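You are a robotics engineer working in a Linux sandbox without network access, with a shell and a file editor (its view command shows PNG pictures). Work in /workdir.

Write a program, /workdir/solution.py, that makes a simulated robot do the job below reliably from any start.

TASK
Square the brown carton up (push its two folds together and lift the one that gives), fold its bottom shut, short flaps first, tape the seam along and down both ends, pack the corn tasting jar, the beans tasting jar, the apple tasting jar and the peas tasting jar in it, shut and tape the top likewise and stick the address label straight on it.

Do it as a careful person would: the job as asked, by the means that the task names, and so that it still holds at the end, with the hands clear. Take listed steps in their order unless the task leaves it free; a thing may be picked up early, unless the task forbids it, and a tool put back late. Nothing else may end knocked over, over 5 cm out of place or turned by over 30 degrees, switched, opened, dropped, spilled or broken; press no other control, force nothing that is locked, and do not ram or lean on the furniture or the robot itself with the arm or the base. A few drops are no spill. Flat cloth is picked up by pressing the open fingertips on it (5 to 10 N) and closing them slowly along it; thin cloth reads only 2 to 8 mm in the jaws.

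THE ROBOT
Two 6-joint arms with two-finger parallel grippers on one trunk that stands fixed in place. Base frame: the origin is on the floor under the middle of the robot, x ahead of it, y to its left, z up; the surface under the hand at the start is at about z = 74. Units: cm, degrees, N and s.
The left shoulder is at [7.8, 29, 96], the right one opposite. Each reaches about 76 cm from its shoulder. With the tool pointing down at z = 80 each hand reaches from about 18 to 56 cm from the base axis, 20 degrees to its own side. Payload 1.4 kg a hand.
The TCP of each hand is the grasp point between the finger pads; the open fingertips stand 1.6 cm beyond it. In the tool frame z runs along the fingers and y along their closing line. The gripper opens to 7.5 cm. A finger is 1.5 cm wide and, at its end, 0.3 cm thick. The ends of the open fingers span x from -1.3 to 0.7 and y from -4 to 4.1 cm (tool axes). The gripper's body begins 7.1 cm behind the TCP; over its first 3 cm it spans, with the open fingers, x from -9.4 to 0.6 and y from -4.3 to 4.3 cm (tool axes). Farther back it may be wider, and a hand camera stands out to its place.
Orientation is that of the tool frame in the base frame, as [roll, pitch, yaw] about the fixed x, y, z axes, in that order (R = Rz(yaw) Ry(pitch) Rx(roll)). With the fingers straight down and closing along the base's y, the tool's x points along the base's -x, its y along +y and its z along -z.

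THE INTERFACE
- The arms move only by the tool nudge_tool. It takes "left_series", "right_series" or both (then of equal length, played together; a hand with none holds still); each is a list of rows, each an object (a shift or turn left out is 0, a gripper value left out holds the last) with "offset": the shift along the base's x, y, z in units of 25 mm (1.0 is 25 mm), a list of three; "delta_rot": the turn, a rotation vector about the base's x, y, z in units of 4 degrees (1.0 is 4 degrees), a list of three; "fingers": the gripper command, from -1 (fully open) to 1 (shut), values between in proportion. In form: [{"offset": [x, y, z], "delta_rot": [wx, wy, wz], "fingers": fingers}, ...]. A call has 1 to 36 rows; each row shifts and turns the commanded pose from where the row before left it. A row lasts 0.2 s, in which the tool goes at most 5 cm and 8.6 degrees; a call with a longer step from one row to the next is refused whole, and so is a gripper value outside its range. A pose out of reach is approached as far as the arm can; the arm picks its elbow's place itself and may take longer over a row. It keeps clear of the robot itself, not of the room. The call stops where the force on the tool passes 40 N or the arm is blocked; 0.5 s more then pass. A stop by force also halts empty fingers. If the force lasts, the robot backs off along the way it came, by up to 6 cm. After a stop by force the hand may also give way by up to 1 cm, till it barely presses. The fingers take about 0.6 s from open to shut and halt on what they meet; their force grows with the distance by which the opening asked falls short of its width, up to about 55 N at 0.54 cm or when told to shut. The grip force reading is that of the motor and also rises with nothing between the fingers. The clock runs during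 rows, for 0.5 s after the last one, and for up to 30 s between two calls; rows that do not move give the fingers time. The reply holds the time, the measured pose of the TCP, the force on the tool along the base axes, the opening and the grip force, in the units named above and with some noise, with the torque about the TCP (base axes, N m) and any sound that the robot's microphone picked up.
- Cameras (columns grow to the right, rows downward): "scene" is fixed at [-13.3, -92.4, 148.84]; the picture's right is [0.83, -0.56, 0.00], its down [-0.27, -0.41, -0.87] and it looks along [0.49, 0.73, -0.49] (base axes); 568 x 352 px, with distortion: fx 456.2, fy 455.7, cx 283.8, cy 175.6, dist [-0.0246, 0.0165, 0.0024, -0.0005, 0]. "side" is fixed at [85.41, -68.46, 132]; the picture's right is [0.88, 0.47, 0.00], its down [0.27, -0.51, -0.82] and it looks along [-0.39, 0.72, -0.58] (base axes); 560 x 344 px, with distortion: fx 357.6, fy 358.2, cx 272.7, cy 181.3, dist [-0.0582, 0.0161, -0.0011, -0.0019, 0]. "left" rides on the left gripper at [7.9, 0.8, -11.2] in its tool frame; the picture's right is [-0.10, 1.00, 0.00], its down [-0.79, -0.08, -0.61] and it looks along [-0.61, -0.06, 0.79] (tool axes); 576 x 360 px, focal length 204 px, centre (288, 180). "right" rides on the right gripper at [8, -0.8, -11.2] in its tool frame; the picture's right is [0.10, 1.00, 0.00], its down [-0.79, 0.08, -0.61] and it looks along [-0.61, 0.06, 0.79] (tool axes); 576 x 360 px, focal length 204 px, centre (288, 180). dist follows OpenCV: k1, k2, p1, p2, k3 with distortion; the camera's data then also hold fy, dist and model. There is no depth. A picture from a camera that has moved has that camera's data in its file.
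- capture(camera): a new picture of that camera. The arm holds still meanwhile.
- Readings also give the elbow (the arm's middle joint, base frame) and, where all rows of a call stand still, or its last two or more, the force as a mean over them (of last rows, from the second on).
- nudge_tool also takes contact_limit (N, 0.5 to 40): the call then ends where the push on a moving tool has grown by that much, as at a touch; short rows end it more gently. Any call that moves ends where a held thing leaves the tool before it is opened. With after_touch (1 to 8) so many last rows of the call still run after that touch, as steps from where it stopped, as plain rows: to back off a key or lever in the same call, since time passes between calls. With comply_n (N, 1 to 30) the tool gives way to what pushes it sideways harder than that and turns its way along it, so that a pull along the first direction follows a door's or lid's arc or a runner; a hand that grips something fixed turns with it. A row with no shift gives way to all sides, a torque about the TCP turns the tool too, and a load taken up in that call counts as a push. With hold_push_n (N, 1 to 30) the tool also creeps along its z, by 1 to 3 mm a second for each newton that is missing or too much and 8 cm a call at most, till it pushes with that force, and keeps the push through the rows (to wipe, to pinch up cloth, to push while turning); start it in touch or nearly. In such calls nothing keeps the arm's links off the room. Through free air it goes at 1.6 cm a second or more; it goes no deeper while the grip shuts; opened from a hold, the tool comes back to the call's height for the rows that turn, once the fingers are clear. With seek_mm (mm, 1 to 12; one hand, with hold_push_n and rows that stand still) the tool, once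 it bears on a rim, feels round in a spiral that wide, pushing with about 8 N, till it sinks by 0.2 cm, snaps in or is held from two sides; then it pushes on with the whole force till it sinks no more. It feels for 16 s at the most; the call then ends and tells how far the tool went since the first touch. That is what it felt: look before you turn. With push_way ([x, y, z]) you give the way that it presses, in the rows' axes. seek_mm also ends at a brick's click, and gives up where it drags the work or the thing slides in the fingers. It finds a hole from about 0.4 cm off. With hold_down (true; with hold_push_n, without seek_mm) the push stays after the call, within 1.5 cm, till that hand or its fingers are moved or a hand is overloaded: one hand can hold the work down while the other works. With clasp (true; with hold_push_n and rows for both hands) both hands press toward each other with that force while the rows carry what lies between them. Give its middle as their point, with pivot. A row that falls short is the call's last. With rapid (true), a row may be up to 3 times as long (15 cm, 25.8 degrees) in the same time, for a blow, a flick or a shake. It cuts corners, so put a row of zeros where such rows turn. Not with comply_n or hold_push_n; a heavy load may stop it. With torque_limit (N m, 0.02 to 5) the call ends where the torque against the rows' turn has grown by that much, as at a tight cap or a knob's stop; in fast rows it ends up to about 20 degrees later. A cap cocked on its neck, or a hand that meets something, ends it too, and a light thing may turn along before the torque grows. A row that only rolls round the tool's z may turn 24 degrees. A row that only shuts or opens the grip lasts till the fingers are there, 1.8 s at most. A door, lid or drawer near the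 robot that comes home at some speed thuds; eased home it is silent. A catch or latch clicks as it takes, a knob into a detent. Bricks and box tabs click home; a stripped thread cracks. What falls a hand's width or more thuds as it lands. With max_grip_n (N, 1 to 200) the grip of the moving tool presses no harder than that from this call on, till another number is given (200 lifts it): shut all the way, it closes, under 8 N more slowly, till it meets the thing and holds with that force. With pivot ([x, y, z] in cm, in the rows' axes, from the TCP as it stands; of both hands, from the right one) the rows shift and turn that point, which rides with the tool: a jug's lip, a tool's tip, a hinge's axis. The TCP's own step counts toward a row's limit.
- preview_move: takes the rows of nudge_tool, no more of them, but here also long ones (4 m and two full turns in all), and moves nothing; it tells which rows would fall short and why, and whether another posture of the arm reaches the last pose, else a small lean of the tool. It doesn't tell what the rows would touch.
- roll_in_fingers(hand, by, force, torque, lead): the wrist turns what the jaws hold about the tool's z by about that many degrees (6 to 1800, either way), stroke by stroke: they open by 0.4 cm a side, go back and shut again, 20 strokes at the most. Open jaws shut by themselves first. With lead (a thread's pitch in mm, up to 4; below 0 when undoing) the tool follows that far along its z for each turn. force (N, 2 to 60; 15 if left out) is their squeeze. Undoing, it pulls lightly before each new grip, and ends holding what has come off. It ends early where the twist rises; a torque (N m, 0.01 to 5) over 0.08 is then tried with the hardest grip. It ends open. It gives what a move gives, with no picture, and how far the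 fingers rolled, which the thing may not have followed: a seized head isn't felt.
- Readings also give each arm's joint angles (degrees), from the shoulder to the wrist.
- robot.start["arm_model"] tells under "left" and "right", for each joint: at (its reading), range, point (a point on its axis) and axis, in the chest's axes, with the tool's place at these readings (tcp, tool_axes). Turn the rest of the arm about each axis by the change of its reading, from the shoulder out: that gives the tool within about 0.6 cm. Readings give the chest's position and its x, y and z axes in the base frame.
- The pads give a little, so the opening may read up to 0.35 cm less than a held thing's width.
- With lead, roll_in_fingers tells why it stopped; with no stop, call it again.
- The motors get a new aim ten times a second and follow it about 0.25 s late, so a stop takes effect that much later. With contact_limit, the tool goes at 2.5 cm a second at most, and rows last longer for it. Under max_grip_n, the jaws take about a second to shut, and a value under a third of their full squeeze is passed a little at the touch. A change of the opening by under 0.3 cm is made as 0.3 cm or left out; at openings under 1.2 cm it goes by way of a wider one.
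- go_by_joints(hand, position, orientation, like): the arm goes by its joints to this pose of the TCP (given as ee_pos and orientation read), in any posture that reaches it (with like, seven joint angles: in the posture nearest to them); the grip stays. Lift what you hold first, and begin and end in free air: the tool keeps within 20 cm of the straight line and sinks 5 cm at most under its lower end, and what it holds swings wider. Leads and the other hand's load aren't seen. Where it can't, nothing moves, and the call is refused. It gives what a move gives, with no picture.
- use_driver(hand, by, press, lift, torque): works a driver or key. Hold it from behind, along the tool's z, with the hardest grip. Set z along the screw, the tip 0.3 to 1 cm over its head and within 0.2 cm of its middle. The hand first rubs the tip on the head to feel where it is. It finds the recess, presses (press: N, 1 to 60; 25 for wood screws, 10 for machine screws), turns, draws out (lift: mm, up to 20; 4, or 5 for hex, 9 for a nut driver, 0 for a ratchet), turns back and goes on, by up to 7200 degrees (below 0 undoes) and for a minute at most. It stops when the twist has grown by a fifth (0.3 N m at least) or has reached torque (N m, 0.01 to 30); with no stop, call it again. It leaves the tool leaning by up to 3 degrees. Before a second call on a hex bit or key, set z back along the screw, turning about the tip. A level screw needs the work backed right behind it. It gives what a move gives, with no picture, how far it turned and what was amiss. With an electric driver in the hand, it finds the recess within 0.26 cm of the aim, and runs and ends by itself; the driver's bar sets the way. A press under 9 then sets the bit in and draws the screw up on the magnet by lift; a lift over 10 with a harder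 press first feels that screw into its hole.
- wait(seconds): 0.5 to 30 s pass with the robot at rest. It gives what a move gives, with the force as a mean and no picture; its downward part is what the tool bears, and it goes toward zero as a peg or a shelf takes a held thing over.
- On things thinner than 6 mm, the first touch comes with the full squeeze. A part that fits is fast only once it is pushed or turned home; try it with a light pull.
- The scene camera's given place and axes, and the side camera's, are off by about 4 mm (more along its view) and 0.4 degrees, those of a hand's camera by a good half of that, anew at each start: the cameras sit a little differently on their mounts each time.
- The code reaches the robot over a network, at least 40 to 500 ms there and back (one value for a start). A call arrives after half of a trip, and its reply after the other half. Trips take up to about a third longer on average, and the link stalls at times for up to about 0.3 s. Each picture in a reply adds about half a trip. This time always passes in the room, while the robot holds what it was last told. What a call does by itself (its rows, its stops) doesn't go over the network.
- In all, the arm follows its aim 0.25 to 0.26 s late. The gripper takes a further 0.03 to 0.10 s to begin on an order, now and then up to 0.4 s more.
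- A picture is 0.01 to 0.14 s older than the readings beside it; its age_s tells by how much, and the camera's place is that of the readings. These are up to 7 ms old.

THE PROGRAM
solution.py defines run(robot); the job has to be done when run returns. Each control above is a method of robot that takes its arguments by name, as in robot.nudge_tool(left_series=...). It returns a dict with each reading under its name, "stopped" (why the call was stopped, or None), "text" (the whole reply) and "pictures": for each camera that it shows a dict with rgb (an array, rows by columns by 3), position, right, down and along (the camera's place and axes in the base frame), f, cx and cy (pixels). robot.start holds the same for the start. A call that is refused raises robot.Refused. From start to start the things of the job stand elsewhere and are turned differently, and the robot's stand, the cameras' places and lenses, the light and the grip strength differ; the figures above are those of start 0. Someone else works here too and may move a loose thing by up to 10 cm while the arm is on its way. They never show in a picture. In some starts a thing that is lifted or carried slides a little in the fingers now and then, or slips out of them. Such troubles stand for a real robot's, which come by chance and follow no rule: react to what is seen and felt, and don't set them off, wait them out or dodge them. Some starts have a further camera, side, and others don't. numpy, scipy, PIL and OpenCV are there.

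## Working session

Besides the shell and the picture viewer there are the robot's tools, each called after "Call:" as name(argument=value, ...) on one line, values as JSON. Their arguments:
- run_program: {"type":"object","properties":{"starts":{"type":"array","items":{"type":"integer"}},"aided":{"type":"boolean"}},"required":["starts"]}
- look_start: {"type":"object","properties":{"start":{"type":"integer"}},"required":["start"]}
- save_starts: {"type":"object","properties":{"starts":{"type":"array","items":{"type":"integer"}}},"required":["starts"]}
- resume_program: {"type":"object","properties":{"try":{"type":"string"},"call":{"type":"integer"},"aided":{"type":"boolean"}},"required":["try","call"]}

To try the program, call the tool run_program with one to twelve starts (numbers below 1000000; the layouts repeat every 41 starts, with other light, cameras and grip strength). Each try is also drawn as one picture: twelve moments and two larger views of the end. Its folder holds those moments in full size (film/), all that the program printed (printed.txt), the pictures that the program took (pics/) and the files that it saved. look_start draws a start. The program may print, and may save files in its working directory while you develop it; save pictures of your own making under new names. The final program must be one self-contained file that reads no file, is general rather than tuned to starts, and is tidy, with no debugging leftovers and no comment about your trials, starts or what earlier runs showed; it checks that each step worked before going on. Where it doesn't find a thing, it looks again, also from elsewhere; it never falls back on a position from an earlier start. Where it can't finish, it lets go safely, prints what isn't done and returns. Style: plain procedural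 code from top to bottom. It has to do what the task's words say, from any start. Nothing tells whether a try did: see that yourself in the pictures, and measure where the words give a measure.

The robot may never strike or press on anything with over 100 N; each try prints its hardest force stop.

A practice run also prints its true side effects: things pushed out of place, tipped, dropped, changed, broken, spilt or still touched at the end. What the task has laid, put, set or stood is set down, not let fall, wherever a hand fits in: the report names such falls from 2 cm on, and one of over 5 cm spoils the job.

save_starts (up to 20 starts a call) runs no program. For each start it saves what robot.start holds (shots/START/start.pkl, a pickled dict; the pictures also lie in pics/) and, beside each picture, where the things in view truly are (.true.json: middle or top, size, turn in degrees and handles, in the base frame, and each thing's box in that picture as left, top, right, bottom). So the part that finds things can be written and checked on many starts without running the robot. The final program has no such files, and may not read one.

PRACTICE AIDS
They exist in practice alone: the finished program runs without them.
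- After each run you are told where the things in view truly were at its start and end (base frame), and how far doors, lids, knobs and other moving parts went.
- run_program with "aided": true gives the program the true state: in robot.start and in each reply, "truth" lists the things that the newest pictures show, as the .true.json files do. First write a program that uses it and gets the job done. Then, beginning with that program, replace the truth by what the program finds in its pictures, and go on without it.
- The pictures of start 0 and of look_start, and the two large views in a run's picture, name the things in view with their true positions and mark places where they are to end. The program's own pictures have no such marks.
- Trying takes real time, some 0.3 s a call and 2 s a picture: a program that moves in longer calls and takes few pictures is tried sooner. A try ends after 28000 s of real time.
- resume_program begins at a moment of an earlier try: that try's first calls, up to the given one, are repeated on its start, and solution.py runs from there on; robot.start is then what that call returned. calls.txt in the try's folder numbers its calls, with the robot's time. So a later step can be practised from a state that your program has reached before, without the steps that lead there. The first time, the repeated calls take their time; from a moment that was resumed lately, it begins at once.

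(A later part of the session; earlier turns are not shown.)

Call:
run_program(starts=[245,246,247,248,249,250,251,252,253,254])

```text
start 245: the program ran to its end; ended at 1163 s after 692 calls; force stops 0; side effects: none; picture: runs/160_start245/film.png
truly, at the start (base frame, cm): brown carton middle [39.4, -5.4, 74.2], turned -82.0 degrees; corn tasting jar middle [29.5, 22.0, 77.9], turned -95.0 degrees; brown carton inside top [35.5, -5.9, 81.1], turned -82.0 degrees; beans tasting jar middle [28.7, 13.0, 77.9], turned -95.0 degrees; apple tasting jar middle [38.0, 21.3, 77.9], turned -95.0 degrees; peas tasting jar middle [37.3, 12.3, 77.9], turned -95.0 degrees; address label middle [48.5, 20.8, 81.5], turned -103.0 degrees; tasting jar board middle [33.4, 17.1, 74.4], turned -95.0 degrees; brown carton left bottom flap middle [31.5, -3.7, 74.8], turned to 0.0 degrees (shut 90.0, open 0.0); brown carton front bottom flap middle [31.5, -6.5, 74.2], turned to 0.0 degrees (shut 90.0, open 0.0); brown carton left wall middle [39.0, -2.6, 74.8], turned to 2.0 degrees (shut 90.0, open 0.0); label feeder middle [51.8, 20.1, 77.7], turned -103.0 degrees; brown carton back bottom flap middle [33.3, -19.8, 75.0], turned to 0.0 degrees (shut 90.0, open 0.0); brown carton right bottom flap middle [34.1, -22.5, 74.4], turned to -0.0 degrees (shut 90.0, open 0.0); brown carton back wall middle [41.2, -18.7, 75.0], turned to 178.0 degrees (shut 90.0, open 0.0); brown carton left top flap middle [46.6, -1.6, 74.8], turned to 0.0 degrees (shut 90.0, open 0.0)
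truly, at the end (base frame, cm): brown carton middle [46.8, -14.8, 78.7], turned -163.0 degrees; address label middle [43.9, -5.1, 83.5], turned -75.0 degrees; red tape gun middle [41.5, -39.4, 76.9], turned 17.0 degrees; tasting jar board middle [33.4, 17.2, 74.4], turned -95.0 degrees; label feeder middle [51.8, 20.1, 77.7], turned -103.0 degrees; black hose plug middle [51.7, 39.5, 75.6], turned -35.0 degrees; black hose plug middle [51.6, 43.3, 75.6], turned 38.0 degrees; brown carton right top flap middle [38.8, -10.0, 82.9], turned to 89.9 degrees (shut 90.0, open 0.0); brown carton right wall middle [35.5, -11.0, 78.7], turned to 89.8 degrees (shut 90.0, open 0.0); brown carton front top flap middle [45.8, -11.5, 83.3], turned to 90.2 degrees (shut 90.0, open 0.0); yellow hose plug middle [51.5, 47.1, 75.6], turned -12.0 degrees; brown carton back wall middle [42.8, -1.6, 78.7], turned to 90.2 degrees (shut 90.0, open 0.0); green hose plug middle [54.6, -55.0, 75.6], turned 16.0 degrees; brown carton back top flap middle [43.8, -4.9, 83.3], turned to 90.3 degrees (shut 90.0, open 0.0); yellow hose plug middle [51.4, 50.9, 75.6], turned 15.0 degrees; green hose plug middle [54.7, -58.8, 75.6], turned -8.0 degrees
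truly, parts that move: brown carton left bottom flap turns from 90 (shut) to 0 (open) degrees: 0 at the start, 0 to 104 on the way, 89.7 at the end; brown carton front bottom flap turns from 90 (shut) to 0 (open) degrees: 0 at the start, -0.2 to 90.4 on the way, 90 at the end; brown carton left wall turns from 90 (shut) to 0 (open) degrees: 2 at the start, 2 to 135 on the way, 89.8 at the end; brown carton back bottom flap turns from 90 (shut) to 0 (open) degrees: 0 at the start, -22.7 to 90.4 on the way, 90 at the end; brown carton right bottom flap turns from 90 (shut) to 0 (open) degrees: -0 at the start, -0 to 100.9 on the way, 89.7 at the end; brown carton back wall turns from 90 (shut) to 0 (open) degrees: 178 at the start, 45 to 178 on the way, 90.2 at the end; brown carton left top flap turns from 90 (shut) to 0 (open) degrees: 0 at the start, 0 to 104.1 on the way, 89.9 at the end; brown carton right wall turns from 90 (shut) to 0 (open) degrees: 2 at the start, 2 to 135 on the way, 89.8 at the end

start 246: the program ran to its end; ended at 1097 s after 647 calls; force stops 0; side effects: none; picture: runs/160_start246/film.png
truly, at the start (base frame, cm): corn tasting jar middle [47.7, 7.6, 77.9], turned 75.0 degrees; brown carton inside top [49.9, -12.7, 81.1], turned -87.0 degrees; beans tasting jar middle [50.0, 16.2, 77.9], turned 75.0 degrees; apple tasting jar middle [39.4, 9.8, 77.9], turned 75.0 degrees; peas tasting jar middle [41.7, 18.5, 77.9], turned 75.0 degrees; address label middle [60.7, 15.8, 81.5], turned -85.0 degrees; brown carton left bottom flap middle [46.2, -10.1, 74.8], turned to 0.0 degrees (shut 90.0, open 0.0); tasting jar board middle [44.7, 13.0, 74.4], turned 75.0 degrees; brown carton front bottom flap middle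 [45.9, -12.8, 74.2], turned to 0.0 degrees (shut 90.0, open 0.0); brown carton left wall middle [53.8, -9.7, 74.8], turned to 2.0 degrees (shut 90.0, open 0.0); brown carton back bottom flap middle [46.5, -26.3, 75.0], turned to 0.0 degrees (shut 90.0, open 0.0); brown carton right bottom flap middle [47.0, -29.1, 74.4], turned to -0.0 degrees (shut 90.0, open 0.0); brown carton back wall middle [54.5, -26.0, 75.0], turned to 178.0 degrees (shut 90.0, open 0.0); brown carton left top flap middle [61.4, -9.4, 74.8], turned to 0.0 degrees (shut 90.0, open 0.0); label feeder middle [64.0, 16.2, 77.7], turned -85.0 degrees; brown carton front top flap middle [61.9, -12.1, 74.2], turned to 0.0 degrees (shut 90.0, open 0.0)
truly, at the end (base frame, cm): brown carton middle [41.6, -8.8, 78.7], turned 162.0 degrees; address label middle [60.7, 15.8, 81.5], turned -85.0 degrees; tasting jar board middle [44.6, 14.5, 74.4], turned 72.0 degrees; brown carton back top flap middle [45.7, 3.6, 86.6], turned to 14.0 degrees (shut 90.0, open 0.0); brown carton right top flap middle [37.8, -0.2, 83.1], turned to 86.5 degrees (shut 90.0, open 0.0); brown carton back wall middle [45.9, 4.4, 78.7], turned to 90.2 degrees (shut 90.0, open 0.0); brown carton right wall middle [34.6, 0.9, 78.7], turned to 89.8 degrees (shut 90.0, open 0.0); red tape gun middle [54.9, -53.9, 76.9], turned -9.0 degrees; brown carton front top flap middle [42.4, -6.3, 85.5], turned to 50.1 degrees (shut 90.0, open 0.0); label feeder middle [64.0, 16.2, 77.7], turned -85.0 degrees; black hose plug middle [64.4, 29.9, 75.6], turned -37.0 degrees; black hose plug middle [64.4, 33.7, 75.6], turned 36.0 degrees; yellow hose plug middle [64.4, 37.5, 75.6], turned -14.0 degrees; yellow hose plug middle [64.5, 41.3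, 75.6], turned 13.0 degrees; brown carton front bottom flap middle [42.7, -5.5, 74.2], turned to 90.0 degrees (shut 90.0, open 0.0)
truly, parts that move: brown carton left bottom flap turns from 90 (shut) to 0 (open) degrees: 0 at the start, 0 to 108.2 on the way, 89.7 at the end; brown carton front bottom flap turns from 90 (shut) to 0 (open) degrees: 0 at the start, -0.2 to 90.4 on the way, 90 at the end; brown carton left wall turns from 90 (shut) to 0 (open) degrees: 2 at the start, 2 to 135 on the way, 89.8 at the end; brown carton back bottom flap turns from 90 (shut) to 0 (open) degrees: 0 at the start, -8.3 to 90.4 on the way, 90 at the end; brown carton right bottom flap turns from 90 (shut) to 0 (open) degrees: -0 at the start, -0 to 100.3 on the way, 89.6 at the end; brown carton back wall turns from 90 (shut) to 0 (open) degrees: 178 at the start, 45 to 178 on the way, 90.2 at the end; brown carton left top flap turns from 90 (shut) to 0 (open) degrees: 0 at the start, -0.3 to 105.7 on the way, 86.7 at the end; brown carton front top flap turns from 90 (shut) to 0 (open) degrees: 0 at the start, -13.3 to 90.4 on the way, 50.1 at the end
Stopped: the tape does not stick to an end of the carton. Not done: taping the top, sticking the label on.

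start 247: the program ran to its end; ended at 1076 s after 671 calls; force stops 0; side effects: none; picture: runs/160_start247/film.png
truly, at the start (base frame, cm): brown carton middle [35.4, -27.9, 74.2], turned -58.0 degrees; corn tasting jar middle [39.8, 20.5, 77.9], turned -171.0 degrees; brown carton inside top [32.1, -30.0, 81.1], turned -58.0 degrees; beans tasting jar middle [30.9, 19.0, 77.9], turned -171.0 degrees; apple tasting jar middle [41.2, 12.0, 77.9], turned -171.0 degrees; peas tasting jar middle [32.3, 10.5, 77.9], turned -171.0 degrees; address label middle [52.2, 4.5, 81.5], turned -99.0 degrees; tasting jar board middle [36.0, 15.5, 74.4], turned -171.0 degrees; brown carton left wall middle [34.0, -25.6, 74.8], turned to 2.0 degrees (shut 90.0, open 0.0); brown carton left top flap middle [40.4, -21.5, 74.8], turned to 0.0 degrees (shut 90.0, open 0.0); brown carton left bottom flap middle [27.5, -29.7, 74.8], turned to 0.0 degrees (shut 90.0, open 0.0); brown carton front top flap middle [42.2, -23.6, 74.2], turned to 0.0 degrees (shut 90.0, open 0.0); label feeder middle [55.5, 4.0, 77.7], turned -99.0 degrees; brown carton front bottom flap middle [28.7, -32.2, 74.2], turned to 0.0 degrees (shut 90.0, open 0.0); black hose plug middle [55.5, 21.6, 75.6], turned -39.0 degrees; black hose plug middle [55.6, 25.4, 75.6], turned 34.0 degrees
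truly, at the end (base frame, cm): brown carton middle [49.5, -21.0, 78.7], turned -170.0 degrees; address label middle [47.6, -10.8, 83.5], turned -82.0 degrees; tasting jar board middle [36.0, 15.5, 74.4], turned -171.0 degrees; red tape gun middle [39.1, -59.1, 76.9], turned 0.0 degrees; brown carton right top flap middle [42.2, -15.2, 82.9], turned to 90.0 degrees (shut 90.0, open 0.0); brown carton right wall middle [38.8, -15.8, 78.7], turned to 89.8 degrees (shut 90.0, open 0.0); brown carton front top flap middle [48.9, -17.6, 83.3], turned to 90.2 degrees (shut 90.0, open 0.0); black hose plug middle [55.6, 25.4, 75.6], turned 34.0 degrees; yellow hose plug middle [55.7, 29.2, 75.6], turned -15.0 degrees; black hose plug middle [55.5, 21.6, 75.6], turned -39.0 degrees; yellow hose plug middle [55.8, 32.9, 75.6], turned 11.0 degrees; brown carton back top flap middle [47.7, -10.7, 83.3], turned to 90.3 degrees (shut 90.0, open 0.0); brown carton left top flap middle [54.5, -13.1, 82.9], turned to 90.0 degrees (shut 90.0, open 0.0); label feeder middle [55.5, 4.0, 77.7], turned -99.0 degrees; brown carton back wall middle [47.1, -7.3, 78.7], turned to 90.2 degrees (shut 90.0, open 0.0); black hose middle [65.9, 23.1, 75.3]
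truly, parts that move: brown carton left wall turns from 90 (shut) to 0 (open) degrees: 2 at the start, 2 to 135 on the way, 89.8 at the end; brown carton left top flap turns from 90 (shut) to 0 (open) degrees: 0 at the start, -0.1 to 101.9 on the way, 90 at the end; brown carton left bottom flap turns from 90 (shut) to 0 (open) degrees: 0 at the start, 0 to 105 on the way, 89.8 at the end; brown carton front top flap turns from 90 (shut) to 0 (open) degrees: 0 at the start, -2.6 to 90.4 on the way, 90.2 at the end; brown carton front bottom flap turns from 90 (shut) to 0 (open) degrees: 0 at the start, 0 to 90.4 on the way, 90 at the end; brown carton back bottom flap turns from 90 (shut) to 0 (open) degrees: 0 at the start, -20.9 to 90.4 on the way, 90 at the end; brown carton right bottom flap turns from 90 (shut) to 0 (open) degrees: -0 at the start, -0 to 98.5 on the way, 89.7 at the end; brown carton back wall turns from 90 (shut) to 0 (open) degrees: 178 at the start, 45 to 178 on the way, 90.2 at the end

start 248: the program ran to its end; ended at 510 s after 262 calls; force stops 0; side effects: none; picture: runs/160_start248/film.png
truly, at the start (base frame, cm): brown carton middle [46.3, -5.1, 74.2], turned -93.0 degrees; corn tasting jar middle [45.8, 28.8, 77.9], turned -170.0 degrees; brown carton inside top [42.3, -4.9, 81.1], turned -93.0 degrees; beans tasting jar middle [36.9, 27.2, 77.9], turned -170.0 degrees; apple tasting jar middle [47.2, 20.3, 77.9], turned -170.0 degrees; peas tasting jar middle [38.4, 18.7, 77.9], turned -170.0 degrees; address label middle [57.9, 15.4, 81.5], turned -86.0 degrees; brown carton left bottom flap middle [38.8, -1.9, 74.8], turned to 0.0 degrees (shut 90.0, open 0.0); brown carton front bottom flap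 middle [38.3, -4.7, 74.2], turned to 0.0 degrees (shut 90.0, open 0.0); brown carton back bottom flap middle [37.6, -18.1, 75.0], turned to 0.0 degrees (shut 90.0, open 0.0); tasting jar board middle [42.1, 23.8, 74.4], turned -170.0 degrees; brown carton left wall middle [46.5, -2.3, 74.8], turned to 2.0 degrees (shut 90.0, open 0.0); brown carton right bottom flap middle [37.8, -20.9, 74.4], turned to -0.0 degrees (shut 90.0, open 0.0); brown carton back wall middle [45.6, -18.6, 75.0], turned to 178.0 degrees (shut 90.0, open 0.0); brown carton right wall middle [45.4, -21.3, 74.4], turned to 2.0 degrees (shut 90.0, open 0.0); brown carton left top flap middle [54.1, -2.8, 74.8], turned to 0.0 degrees (shut 90.0, open 0.0)
truly, at the end (base frame, cm): brown carton middle [43.6, -1.8, 85.4], turned -172.0 degrees; corn tasting jar middle [45.8, 28.8, 77.9], turned -170.0 degrees; beans tasting jar middle [36.9, 27.2, 77.9], turned -170.0 degrees; apple tasting jar middle [47.2, 20.3, 77.9], turned -170.0 degrees; peas tasting jar middle [38.4, 18.7, 77.9], turned -170.0 degrees; address label middle [57.9, 15.4, 81.5], turned -86.0 degrees; tasting jar board middle [42.1, 23.8, 74.4], turned -170.0 degrees; brown carton back wall middle [45.3, -15.6, 85.4], turned to 90.3 degrees (shut 90.0, open 0.0); brown carton back bottom flap middle [45.0, -12.9, 92.1], turned to 51.7 degrees (shut 90.0, open 0.0); brown carton right bottom flap middle [38.3, -9.5, 89.8], turned to 86.9 degrees (shut 90.0, open 0.0); brown carton right wall middle [34.9, -10.0, 85.4], turned to 89.7 degrees (shut 90.0, open 0.0); brown carton back top flap middle [45.3, -15.6, 77.4], turned to 0.1 degrees (shut 90.0, open 0.0); brown carton front bottom flap middle [43.9, -4.5, 92.1], turned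 to 52.1 degrees (shut 90.0, open 0.0); black hose plug middle [59.2, 29.7, 75.6], turned -34.0 degrees; black hose plug middle [59.0, 33.5, 75.6], turned 39.0 degrees; brown carton right top flap middle [34.9, -9.9, 77.8], turned to 0.0 degrees (shut 90.0, open 0.0)
truly, parts that move: brown carton left bottom flap turns from 90 (shut) to 0 (open) degrees: 0 at the start, 0 to 105.9 on the way, 87 at the end; brown carton front bottom flap turns from 90 (shut) to 0 (open) degrees: 0 at the start, -0.7 to 90.4 on the way, 52.1 at the end; brown carton back bottom flap turns from 90 (shut) to 0 (open) degrees: 0 at the start, -11.2 to 90.4 on the way, 51.7 at the end; brown carton left wall turns from 90 (shut) to 0 (open) degrees: 2 at the start, 2 to 135 on the way, 89.7 at the end; brown carton right bottom flap turns from 90 (shut) to 0 (open) degrees: -0 at the start, -0 to 98.3 on the way, 86.9 at the end; brown carton back wall turns from 90 (shut) to 0 (open) degrees: 178 at the start, 45 to 178 on the way, 90.3 at the end; brown carton right wall turns from 90 (shut) to 0 (open) degrees: 2 at the start, 2 to 135 on the way, 89.7 at the end; brown carton left top flap turns from 90 (shut) to 0 (open) degrees: 0 at the start, 0 to 1.7 on the way, 1.3 at the end
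Stopped: the fallen tape gun is not found. Not done: taping its bottom, tipping it over, standing it on its bottom, packing jar 1, packing jar 2, packing jar 3, packing jar 4, folding the top, taping the top, sticking the label on.

start 249: the program ran to its end; ended at 1383 s after 673 calls; force stops 0; side effects: none; picture: runs/160_start249/film.png
truly, at the start (base frame, cm): brown carton middle [34.7, -16.3, 74.2], turned -67.0 degrees; corn tasting jar middle [38.3, 6.5, 77.9], turned 91.0 degrees; brown carton inside top [31.0, -17.9, 81.1], turned -67.0 degrees; beans tasting jar middle [38.1, 15.5, 77.9], turned 91.0 degrees; apple tasting jar middle [29.7, 6.4, 77.9], turned 91.0 degrees; peas tasting jar middle [29.5, 15.4, 77.9], turned 91.0 degrees; address label middle [49.4, 12.1, 81.5], turned -108.0 degrees; brown carton left wall middle [33.6, -13.8, 74.8], turned to 2.0 degrees (shut 90.0, open 0.0); brown carton left bottom flap middle [26.6, -16.7, 74.8], turned to 0.0 degrees (shut 90.0, open 0.0); tasting jar board middle [33.9, 10.9, 74.4], turned 91.0 degrees; brown carton front bottom flap middle [27.3, -19.4, 74.2], turned to 0.0 degrees (shut 90.0, open 0.0); brown carton left top flap middle [40.7, -10.9, 74.8], turned to 0.0 degrees (shut 90.0, open 0.0); brown carton front top flap middle [42.1, -13.3, 74.2], turned to 0.0 degrees (shut 90.0, open 0.0); label feeder middle [52.5, 11.1, 77.7], turned -108.0 degrees; brown carton back wall middle [39.9, -28.8, 75.0], turned to 178.0 degrees (shut 90.0, open 0.0); brown carton back bottom flap middle [32.5, -31.9, 75.0], turned to 0.0 degrees (shut 90.0, open 0.0)
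truly, at the end (base frame, cm): brown carton middle [46.5, -14.5, 78.7], turned -164.0 degrees; address label middle [45.5, -4.1, 83.5], turned -76.0 degrees; red tape gun middle [37.2, -52.0, 76.9], turned -9.0 degrees; tasting jar board middle [33.9, 10.9, 74.4], turned 91.0 degrees; black hose plug middle [54.9, 30.6, 75.6], turned -41.0 degrees; black hose plug middle [55.2, 34.4, 75.6], turned 32.0 degrees; label feeder middle [52.5, 11.1, 77.7], turned -108.0 degrees; yellow hose plug middle [55.4, 38.2, 75.6], turned -18.0 degrees; brown carton right top flap middle [38.6, -9.5, 82.9], turned to 90.0 degrees (shut 90.0, open 0.0); yellow hose plug middle [55.7, 42.0, 75.6], turned 9.0 degrees; brown carton right wall middle [35.3, -10.4, 78.7], turned to 89.9 degrees (shut 90.0, open 0.0); brown carton front top flap middle [45.6, -11.2, 83.3], turned to 90.2 degrees (shut 90.0, open 0.0); brown carton back wall middle [42.8, -1.1, 78.7], turned to 90.1 degrees (shut 90.0, open 0.0); brown carton back top flap middle [43.7, -4.4, 83.3], turned to 90.3 degrees (shut 90.0, open 0.0); green hose plug middle [47.9, -63.7, 75.6], turned 10.0 degrees; black hose middle [65.4, 31.8, 75.3]
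truly, parts that move: brown carton left wall turns from 90 (shut) to 0 (open) degrees: 2 at the start, 2 to 135 on the way, 89.9 at the end; brown carton left bottom flap turns from 90 (shut) to 0 (open) degrees: 0 at the start, 0 to 106.8 on the way, 89.7 at the end; brown carton front bottom flap turns from 90 (shut) to 0 (open) degrees: 0 at the start, -0.5 to 90.4 on the way, 90 at the end; brown carton left top flap turns from 90 (shut) to 0 (open) degrees: 0 at the start, 0 to 105.7 on the way, 90 at the end; brown carton front top flap turns from 90 (shut) to 0 (open) degrees: 0 at the start, -2.6 to 90.4 on the way, 90.2 at the end; brown carton back wall turns from 90 (shut) to 0 (open) degrees: 178 at the start, 45 to 178 on the way, 90.1 at the end; brown carton back bottom flap turns from 90 (shut) to 0 (open) degrees: 0 at the start, -20.8 to 90.4 on the way, 90 at the end; brown carton right bottom flap turns from 90 (shut) to 0 (open) degrees: -0 at the start, -0 to 99.4 on the way, 89.7 at the end

start 250: the program ran to its end; ended at 1110 s after 709 calls; force stops 0; side effects: none; picture: runs/160_start250/film.png
truly, at the start (base frame, cm): brown carton middle [49.3, -8.4, 74.2], turned -89.0 degrees; corn tasting jar middle [35.6, 26.6, 77.9], turned 13.0 degrees; brown carton inside top [45.4, -8.5, 81.1], turned -89.0 degrees; beans tasting jar middle [44.4, 28.6, 77.9], turned 13.0 degrees; apple tasting jar middle [33.7, 35.0, 77.9], turned 13.0 degrees; peas tasting jar middle [42.4, 37.0, 77.9], turned 13.0 degrees; address label middle [55.8, 15.9, 81.5], turned -82.0 degrees; tasting jar board middle [39.0, 31.8, 74.4], turned 13.0 degrees; brown carton left bottom flap middle [41.7, -5.8, 74.8], turned to 0.0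 degrees (shut 90.0, open 0.0); brown carton front bottom flap middle [41.3, -8.6, 74.2], turned to 0.0 degrees (shut 90.0, open 0.0); black hose plug middle [56.7, 35.9, 75.6], turned -35.0 degrees; label feeder middle [59.1, 16.4, 77.7], turned -82.0 degrees; black hose plug middle [56.6, 39.7, 75.6], turned 38.0 degrees; brown carton left wall middle [49.3, -5.7, 74.8], turned to 2.0 degrees (shut 90.0, open 0.0); brown carton back bottom flap middle [41.6, -22.1, 75.0], turned to 0.0 degrees (shut 90.0, open 0.0); yellow hose plug middle [56.5, 43.5, 75.6], turned -12.0 degrees
truly, at the end (base frame, cm): brown carton middle [46.9, -15.0, 78.7], turned -164.0 degrees; address label middle [44.7, -5.2, 83.5], turned -75.0 degrees; tasting jar board middle [39.0, 31.8, 74.4], turned 13.0 degrees; red tape gun middle [43.3, -43.5, 76.9], turned 15.0 degrees; black hose plug middle [56.7, 35.9, 75.6], turned -35.0 degrees; label feeder middle [59.1, 16.4, 77.7], turned -82.0 degrees; black hose plug middle [56.6, 39.7, 75.6], turned 38.0 degrees; brown carton right top flap middle [39.0, -10.0, 82.9], turned to 89.9 degrees (shut 90.0, open 0.0); yellow hose plug middle [56.5, 43.5, 75.6], turned -12.0 degrees; brown carton back wall middle [43.1, -1.7, 78.7], turned to 90.2 degrees (shut 90.0, open 0.0); brown carton right wall middle [35.7, -10.9, 78.7], turned to 89.8 degrees (shut 90.0, open 0.0); brown carton front top flap middle [46.0, -11.7, 83.3], turned to 90.3 degrees (shut 90.0, open 0.0); brown carton back top flap middle [44.1, -5.0, 83.3], turned to 90.3 degrees (shut 90.0, open 0.0); yellow hose plug middle [56.4, 47.3, 75.6], turned 15.0 degrees; brown carton left top flap middle [51.0, -6.6, 82.9], turned to 89.9 degrees (shut 90.0, open 0.0); black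 hose middle [67.0, 38.0, 75.3]
truly, parts that move: brown carton left bottom flap turns from 90 (shut) to 0 (open) degrees: 0 at the start, 0 to 107.2 on the way, 89.7 at the end; brown carton front bottom flap turns from 90 (shut) to 0 (open) degrees: 0 at the start, 0 to 90.4 on the way, 90 at the end; brown carton left wall turns from 90 (shut) to 0 (open) degrees: 2 at the start, 2 to 135 on the way, 89.8 at the end; brown carton back bottom flap turns from 90 (shut) to 0 (open) degrees: 0 at the start, -11 to 90.4 on the way, 90 at the end; brown carton right bottom flap turns from 90 (shut) to 0 (open) degrees: -0 at the start, -0 to 99.5 on the way, 89.7 at the end; brown carton right wall turns from 90 (shut) to 0 (open) degrees: 2 at the start, 2 to 135 on the way, 89.8 at the end; brown carton back wall turns from 90 (shut) to 0 (open) degrees: 178 at the start, 45 to 178 on the way, 90.2 at the end; brown carton right top flap turns from 90 (shut) to 0 (open) degrees: -0 at the start, -16.7 to 101.6 on the way, 89.9 at the end

start 251: the program ran to its end; ended at 1341 s after 685 calls; force stops 0; side effects: none; picture: runs/160_start251/film.png
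truly, at the start (base frame, cm): corn tasting jar middle [44.0, 15.4, 77.9], turned -102.0 degrees; brown carton inside top [49.8, -16.5, 81.1], turned -101.0 degrees; beans tasting jar middle [42.1, 6.6, 77.9], turned -102.0 degrees; apple tasting jar middle [52.4, 13.6, 77.9], turned -102.0 degrees; peas tasting jar middle [50.5, 4.8, 77.9], turned -102.0 degrees; address label middle [63.7, 8.4, 81.5], turned -93.0 degrees; tasting jar board middle [47.3, 10.1, 74.4], turned -102.0 degrees; brown carton left bottom flap middle [46.8, -13.1, 74.8], turned to 0.0 degrees (shut 90.0, open 0.0); brown carton front bottom flap middle [45.9, -15.7, 74.2], turned to 0.0 degrees (shut 90.0, open 0.0); brown carton back bottom flap middle [43.2, -28.9, 75.0], turned to 0.0 degrees (shut 90.0, open 0.0); brown carton right bottom flap middle [43.1, -31.7, 74.4], turned to -0.0 degrees (shut 90.0, open 0.0); brown carton left wall middle [54.3, -14.6, 74.8], turned to 2.0 degrees (shut 90.0, open 0.0); brown carton back wall middle [51.1, -30.5, 75.0], turned to 178.0 degrees (shut 90.0, open 0.0); brown carton right wall middle [50.5, -33.2, 74.4], turned to 2.0 degrees (shut 90.0, open 0.0); label feeder middle [67.0, 8.3, 77.7], turned -93.0 degrees
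truly, at the end (base frame, cm): brown carton middle [47.7, -18.1, 78.7], turned -170.0 degrees; address label middle [45.6, -7.7, 83.5], turned -81.0 degrees; brown carton right top flap middle [40.4, -12.3, 82.9], turned to 89.9 degrees (shut 90.0, open 0.0); red tape gun middle [52.2, -48.3, 76.9], turned -11.0 degrees; brown carton front top flap middle [47.1, -14.7, 83.3], turned to 90.2 degrees (shut 90.0, open 0.0); brown carton right wall middle [37.0, -12.8, 78.7], turned to 89.8 degrees (shut 90.0, open 0.0); tasting jar board middle [47.3, 10.1, 74.4], turned -102.0 degrees; brown carton back top flap middle [45.9, -7.8, 83.3], turned to 90.3 degrees (shut 90.0, open 0.0); brown carton left top flap middle [52.7, -10.2, 82.9], turned to 89.9 degrees (shut 90.0, open 0.0); brown carton back wall middle [45.4, -4.4, 78.7], turned to 90.2 degrees (shut 90.0, open 0.0); black hose plug middle [66.3, 28.4, 75.6], turned -35.0 degrees; black hose plug middle [66.2, 32.2, 75.6], turned 38.0 degrees; brown carton left wall middle [56.1, -9.6, 78.7], turned to 89.8 degrees (shut 90.0, open 0.0); yellow hose plug middle [66.1, 36.0, 75.6], turned -12.0 degrees; yellow hose plug middle [66.0, 39.8, 75.6], turned 15.0 degrees
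truly, parts that move: brown carton left bottom flap turns from 90 (shut) to 0 (open) degrees: 0 at the start, 0 to 111.2 on the way, 89.7 at the end; brown carton front bottom flap turns from 90 (shut) to 0 (open) degrees: 0 at the start, -0.8 to 90.4 on the way, 90 at the end; brown carton back bottom flap turns from 90 (shut) to 0 (open) degrees: 0 at the start, -21.3 to 90.4 on the way, 90 at the end; brown carton right bottom flap turns from 90 (shut) to 0 (open) degrees: -0 at the start, -0 to 101.3 on the way, 89.7 at the end; brown carton left wall turns from 90 (shut) to 0 (open) degrees: 2 at the start, 2 to 135 on the way, 89.8 at the end; brown carton back wall turns from 90 (shut) to 0 (open) degrees: 178 at the start, 45 to 178 on the way, 90.2 at the end; brown carton right wall turns from 90 (shut) to 0 (open) degrees: 2 at the start, 2 to 135 on the way, 89.8 at the end; brown carton back top flap turns from 90 (shut) to 0 (open) degrees: 0 at the start, -0.2 to 90.4 on the way, 90.3 at the end

start 252: the program ran to its end; ended at 1207 s after 696 calls; force stops 0; side effects: none; picture: runs/160_start252/film.png
truly, at the start (base frame, cm): brown carton middle [36.0, -3.4, 74.2], turned -128.0 degrees; corn tasting jar middle [27.8, 14.2, 77.9], turned 11.0 degrees; brown carton inside top [32.8, -1.0, 81.1], turned -128.0 degrees; beans tasting jar middle [36.7, 15.9, 77.9], turned 11.0 degrees; apple tasting jar middle [26.2, 22.7, 77.9], turned 11.0 degrees; peas tasting jar middle [35.0, 24.4, 77.9], turned 11.0 degrees; address label middle [46.5, 16.1, 81.5], turned -91.0 degrees; brown carton back bottom flap middle [21.4, -9.2, 75.0], turned to 0.0 degrees (shut 90.0, open 0.0); tasting jar board middle [31.4, 19.3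, 74.4], turned 11.0 degrees; brown carton front bottom flap middle [29.6, 1.5, 74.2], turned to 0.0 degrees (shut 90.0, open 0.0); brown carton back wall middle [27.7, -14.1, 75.0], turned to 178.0 degrees (shut 90.0, open 0.0); brown carton left bottom flap middle [31.6, 3.4, 74.8], turned to 0.0 degrees (shut 90.0, open 0.0); brown carton left wall middle [37.6, -1.2, 74.8], turned to 2.0 degrees (shut 90.0, open 0.0); brown carton right wall middle [26.0, -16.3, 74.4], turned to 2.0 degrees (shut 90.0, open 0.0); brown carton back top flap middle [34.1, -19.0, 75.0], turned to 0.0 degrees (shut 90.0, open 0.0); brown carton front top flap middle [42.3, -8.3, 74.2], turned to 0.0 degrees (shut 90.0, open 0.0)
truly, at the end (base frame, cm): brown carton middle [46.7, -14.6, 78.7], turned -163.0 degrees; address label middle [43.4, -4.7, 83.5], turned -73.0 degrees; red tape gun middle [34.9, -47.6, 76.9], turned 0.0 degrees; tasting jar board middle [31.4, 19.3, 74.4], turned 11.0 degrees; label feeder middle [49.8, 16.0, 77.7], turned -91.0 degrees; black hose plug middle [52.2, 34.5, 75.6], turned -40.0 degrees; black hose plug middle [52.4, 38.3, 75.6], turned 33.0 degrees; yellow hose plug middle [52.6, 42.1, 75.6], turned -16.0 degrees; brown carton right top flap middle [38.7, -9.8, 82.9], turned to 90.0 degrees (shut 90.0, open 0.0); green hose plug middle [47.4, -59.9, 75.6], turned 11.0 degrees; brown carton right wall middle [35.4, -10.8, 78.7], turned to 89.9 degrees (shut 90.0, open 0.0); yellow hose plug middle [52.8, 45.9, 75.6], turned 10.0 degrees; brown carton front top flap middle [45.7, -11.3, 83.3], turned to 90.3 degrees (shut 90.0, open 0.0); brown carton back wall middle [42.6, -1.4, 78.7], turned to 90.1 degrees (shut 90.0, open 0.0); green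 hose plug middle [47.2, -63.7, 75.6], turned -13.0 degrees; brown carton back top flap middle [43.6, -4.7, 83.3], turned to 90.3 degrees (shut 90.0, open 0.0)
truly, parts that move: brown carton back bottom flap turns from 90 (shut) to 0 (open) degrees: 0 at the start, -21.2 to 90.4 on the way, 90 at the end; brown carton front bottom flap turns from 90 (shut) to 0 (open) degrees: 0 at the start, -0.6 to 90.4 on the way, 90 at the end; brown carton back wall turns from 90 (shut) to 0 (open) degrees: 178 at the start, 45 to 178 on the way, 90.1 at the end; brown carton left bottom flap turns from 90 (shut) to 0 (open) degrees: 0 at the start, 0 to 105 on the way, 89.7 at the end; brown carton left wall turns from 90 (shut) to 0 (open) degrees: 2 at the start, 2 to 135 on the way, 89.9 at the end; brown carton right wall turns from 90 (shut) to 0 (open) degrees: 2 at the start, 2 to 135 on the way, 89.9 at the end; brown carton back top flap turns from 90 (shut) to 0 (open) degrees: 0 at the start, -0.4 to 90.4 on the way, 90.3 at the end; brown carton front top flap turns from 90 (shut) to 0 (open) degrees: 0 at the start, -3.1 to 90.4 on the way, 90.3 at the end

start 253: the program ran to its end; ended at 1134 s after 706 calls; force stops 0; side effects: none; picture: runs/160_start253/film.png
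truly, at the start (base frame, cm): brown carton middle [40.6, -8.0, 74.2], turned -77.0 degrees; corn tasting jar middle [35.4, 22.2, 77.9], turned -91.0 degrees; brown carton inside top [36.7, -8.9, 81.1], turned -77.0 degrees; beans tasting jar middle [35.2, 13.2, 77.9], turned -91.0 degrees; apple tasting jar middle [44.0, 22.0, 77.9], turned -91.0 degrees; peas tasting jar middle [43.8, 13.0, 77.9], turned -91.0 degrees; address label middle [56.2, 12.6, 81.5], turned -79.0 degrees; tasting jar board middle [39.6, 17.6, 74.4], turned -91.0 degrees; brown carton left bottom flap middle [32.5, -7.0, 74.8], turned to 0.0 degrees (shut 90.0, open 0.0); brown carton front bottom flap middle [32.8, -9.8, 74.2], turned to 0.0 degrees (shut 90.0, open 0.0); brown carton left wall middle [40.0, -5.3, 74.8], turned to 2.0 degrees (shut 90.0, open 0.0); brown carton back bottom flap middle [35.8, -22.9, 75.0], turned to 0.0 degrees (shut 90.0, open 0.0); brown carton back wall middle [43.6, -21.2, 75.0], turned to 178.0 degrees (shut 90.0, open 0.0); brown carton right bottom flap middle [36.8, -25.5, 74.4], turned to -0.0 degrees (shut 90.0, open 0.0); brown carton left top flap middle [47.4, -3.6, 74.8], turned to 0.0 degrees (shut 90.0, open 0.0); brown carton front top flap middle [48.4, -6.2, 74.2], turned to 0.0 degrees (shut 90.0, open 0.0)
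truly, at the end (base frame, cm): brown carton middle [46.4, -14.2, 78.7], turned -163.0 degrees; address label middle [43.2, -4.1, 83.5], turned -74.0 degrees; red tape gun middle [39.5, -46.2, 76.9], turned -17.0 degrees; tasting jar board middle [39.6, 17.6, 74.4], turned -91.0 degrees; brown carton right top flap middle [38.5, -9.4, 82.9], turned to 90.0 degrees (shut 90.0, open 0.0); brown carton right wall middle [35.2, -10.4, 78.7], turned to 89.8 degrees (shut 90.0, open 0.0); brown carton front top flap middle [45.5, -10.9, 83.3], turned to 90.3 degrees (shut 90.0, open 0.0); brown carton back wall middle [42.4, -1.0, 78.7], turned to 90.2 degrees (shut 90.0, open 0.0); label feeder middle [59.5, 13.2, 77.7], turned -79.0 degrees; brown carton back top flap middle [43.4, -4.3, 83.3], turned to 90.3 degrees (shut 90.0, open 0.0); black hose plug middle [62.7, 32.8, 75.6], turned -42.0 degrees; black hose plug middle [63.0, 36.6, 75.6], turned 31.0 degrees; green hose plug middle [54.2, -61.5, 75.6], turned 9.0 degrees; yellow hose plug middle [63.3, 40.3, 75.6], turned -18.0 degrees; brown carton left top flap middle [50.4, -5.8, 82.9], turned to 90.0 degrees (shut 90.0, open 0.0); green hose plug middle [53.9, -65.2, 75.6], turned -15.0 degrees
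truly, parts that move: brown carton left bottom flap turns from 90 (shut) to 0 (open) degrees: 0 at the start, 0 to 104.7 on the way, 89.7 at the end; brown carton front bottom flap turns from 90 (shut) to 0 (open) degrees: 0 at the start, -1.1 to 90.4 on the way, 90 at the end; brown carton left wall turns from 90 (shut) to 0 (open) degrees: 2 at the start, 2 to 135 on the way, 89.8 at the end; brown carton back bottom flap turns from 90 (shut) to 0 (open) degrees: 0 at the start, -21 to 90.4 on the way, 90 at the end; brown carton back wall turns from 90 (shut) to 0 (open) degrees: 178 at the start, 45 to 178 on the way, 90.2 at the end; brown carton right bottom flap turns from 90 (shut) to 0 (open) degrees: -0 at the start, -0 to 100.8 on the way, 89.7 at the end; brown carton left top flap turns from 90 (shut) to 0 (open) degrees: 0 at the start, 0 to 105.2 on the way, 90 at the end; brown carton front top flap turns from 90 (shut) to 0 (open) degrees: 0 at the start, -13.8 to 90.4 on the way, 90.3 at the end

start 254: the program ran to its end; ended at 1338 s after 760 calls; force stops 0; side effects: none; picture: runs/160_start254/film.png
truly, at the start (base frame, cm): brown carton middle [47.4, -11.3, 74.2], turned -66.0 degrees; corn tasting jar middle [42.9, 22.1, 77.9], turned 125.0 degrees; brown carton inside top [43.7, -13.0, 81.1], turned -66.0 degrees; beans tasting jar middle [37.7, 29.5, 77.9], turned 125.0 degrees; apple tasting jar middle [35.9, 17.1, 77.9], turned 125.0 degrees; peas tasting jar middle [30.7, 24.5, 77.9], turned 125.0 degrees; address label middle [53.3, 15.4, 81.5], turned -88.0 degrees; tasting jar board middle [36.8, 23.3, 74.4], turned 125.0 degrees; brown carton left bottom flap middle [39.3, -11.9, 74.8], turned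 to 0.0 degrees (shut 90.0, open 0.0); brown carton front bottom flap middle [40.1, -14.6, 74.2], turned to 0.0 degrees (shut 90.0, open 0.0); brown carton left wall middle [46.2, -8.8, 74.8], turned to 2.0 degrees (shut 90.0, open 0.0); label feeder middle [56.6, 15.4, 77.7], turned -88.0 degrees; black hose plug middle [56.3, 29.2, 75.6], turned -35.0 degrees; black hose plug middle [56.2, 33.0, 75.6], turned 38.0 degrees; brown carton left top flap middle [53.2, -5.7, 74.8], turned to 0.0 degrees (shut 90.0, open 0.0); yellow hose plug middle [56.1, 36.8, 75.6], turned -12.0 degrees
truly, at the end (base frame, cm): brown carton middle [45.7, -14.3, 78.7], turned -167.0 degrees; address label middle [43.2, -4.2, 83.5], turned -76.0 degrees; tasting jar board middle [36.8, 23.3, 74.4], turned 125.0 degrees; red tape gun middle [45.9, -44.8, 76.9], turned -11.0 degrees; black hose plug middle [56.3, 29.2, 75.6], turned -35.0 degrees; black hose plug middle [56.2, 33.0, 75.6], turned 38.0 degrees; label feeder middle [56.6, 15.4, 77.7], turned -88.0 degrees; yellow hose plug middle [56.1, 36.8, 75.6], turned -12.0 degrees; brown carton right top flap middle [38.0, -9.1, 82.9], turned to 90.0 degrees (shut 90.0, open 0.0); brown carton front top flap middle [44.9, -11.0, 83.3], turned to 90.2 degrees (shut 90.0, open 0.0); brown carton right wall middle [34.6, -9.8, 78.7], turned to 89.9 degrees (shut 90.0, open 0.0); yellow hose plug middle [56.0, 40.6, 75.6], turned 15.0 degrees; brown carton back wall middle [42.5, -0.9, 78.7], turned to 90.1 degrees (shut 90.0, open 0.0); brown carton back top flap middle [43.2, -4.2, 83.3], turned to 90.3 degrees (shut 90.0, open 0.0); brown carton left top flap middle [50.1, -6.2, 82.9], turned to 90.0 degrees (shut 90.0, open 0.0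); black hose middle [66.7, 31.4, 75.3]
truly, parts that move: brown carton left bottom flap turns from 90 (shut) to 0 (open) degrees: 0 at the start, 0 to 108.2 on the way, 89.7 at the end; brown carton front bottom flap turns from 90 (shut) to 0 (open) degrees: 0 at the start, 0 to 90.4 on the way, 90 at the end; brown carton left wall turns from 90 (shut) to 0 (open) degrees: 2 at the start, 2 to 135 on the way, 89.9 at the end; brown carton left top flap turns from 90 (shut) to 0 (open) degrees: 0 at the start, 0 to 105.7 on the way, 90 at the end; brown carton back bottom flap turns from 90 (shut) to 0 (open) degrees: 0 at the start, -19.8 to 90.4 on the way, 90 at the end; brown carton back wall turns from 90 (shut) to 0 (open) degrees: 178 at the start, 45 to 178 on the way, 90.1 at the end; brown carton right wall turns from 90 (shut) to 0 (open) degrees: 2 at the start, 2 to 135 on the way, 89.9 at the end; brown carton front top flap turns from 90 (shut) to 0 (open) degrees: 0 at the start, -2.8 to 90.4 on the way, 90.2 at the end
```

```bash
cd /workdir; ls runs/160_start246 runs/160_start248; cat runs/160_start246/printed.txt; cat runs/160_start248/printed.txt; tail -60 runs/160_start246/calls.txt | cut -c1-220
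```

```text
runs/160_start246:
calls.txt
film
film.png
pics
printed.txt
solution.py

runs/160_start248:
calls.txt
film
film.png
pics
printed.txt
solution.py
Stopped: the tape does not stick to an end of the carton. Not done: taping the top, sticking the label on.
Stopped: the fallen tape gun is not found. Not done: taping its bottom, tipping it over, standing it on its bottom, packing jar 1, packing jar 2, packing jar 3, packing jar 4, folding the top, taping the top, sticking the label on.
588 988.2 s capture
589 988.6 s capture
590 988.9 s capture
591 989.2 s capture
592 990.5 s nudge_tool
593 992.8 s nudge_tool
594 995.3 s nudge_tool
595 998.4 s nudge_tool
596 1002.0 s nudge_tool
597 1005.0 s nudge_tool
598 1005.4 s capture
599 1005.8 s capture
600 1006.1 s capture
601 1010.0 s nudge_tool
602 1010.2 s capture
603 1011.4 s nudge_tool
604 1013.5 s nudge_tool
605 1015.2 s nudge_tool
606 1017.1 s nudge_tool
607 1019.4 s nudge_tool
608 1021.4 s nudge_tool
609 1021.6 s capture
610 1021.9 s capture
611 1022.2 s capture
612 1022.6 s capture
613 1023.0 s capture
614 1023.4 s capture
615 1023.7 s capture
616 1024.0 s capture
617 1025.3 s nudge_tool
618 1026.3 s nudge_tool
619 1029.2 s nudge_tool
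620 1033.3 s nudge_tool
621 1034.8 s nudge_tool
622 1036.4 s nudge_tool
623 1036.6 s capture
624 1041.3 s nudge_tool
625 1041.5 s capture
626 1041.8 s capture
627 1042.3 s capture
628 1042.6 s capture
629 1042.9 s capture
630 1045.3 s nudge_tool
631 1048.0 s nudge_tool
632 1051.4 s nudge_tool
633 1054.5 s nudge_tool
634 1057.6 s nudge_tool
635 1060.9 s nudge_tool
636 1064.3 s nudge_tool
637 1067.6 s nudge_tool
638 1071.1 s nudge_tool
639 1074.7 s nudge_tool
640 1078.6 s nudge_tool
641 1080.1 s nudge_tool
642 1083.1 s nudge_tool
643 1084.0 s nudge_tool
644 1090.5 s nudge_tool
645 1092.9 s nudge_tool
646 1094.2 s nudge_tool
647 1096.5 s nudge_tool
```

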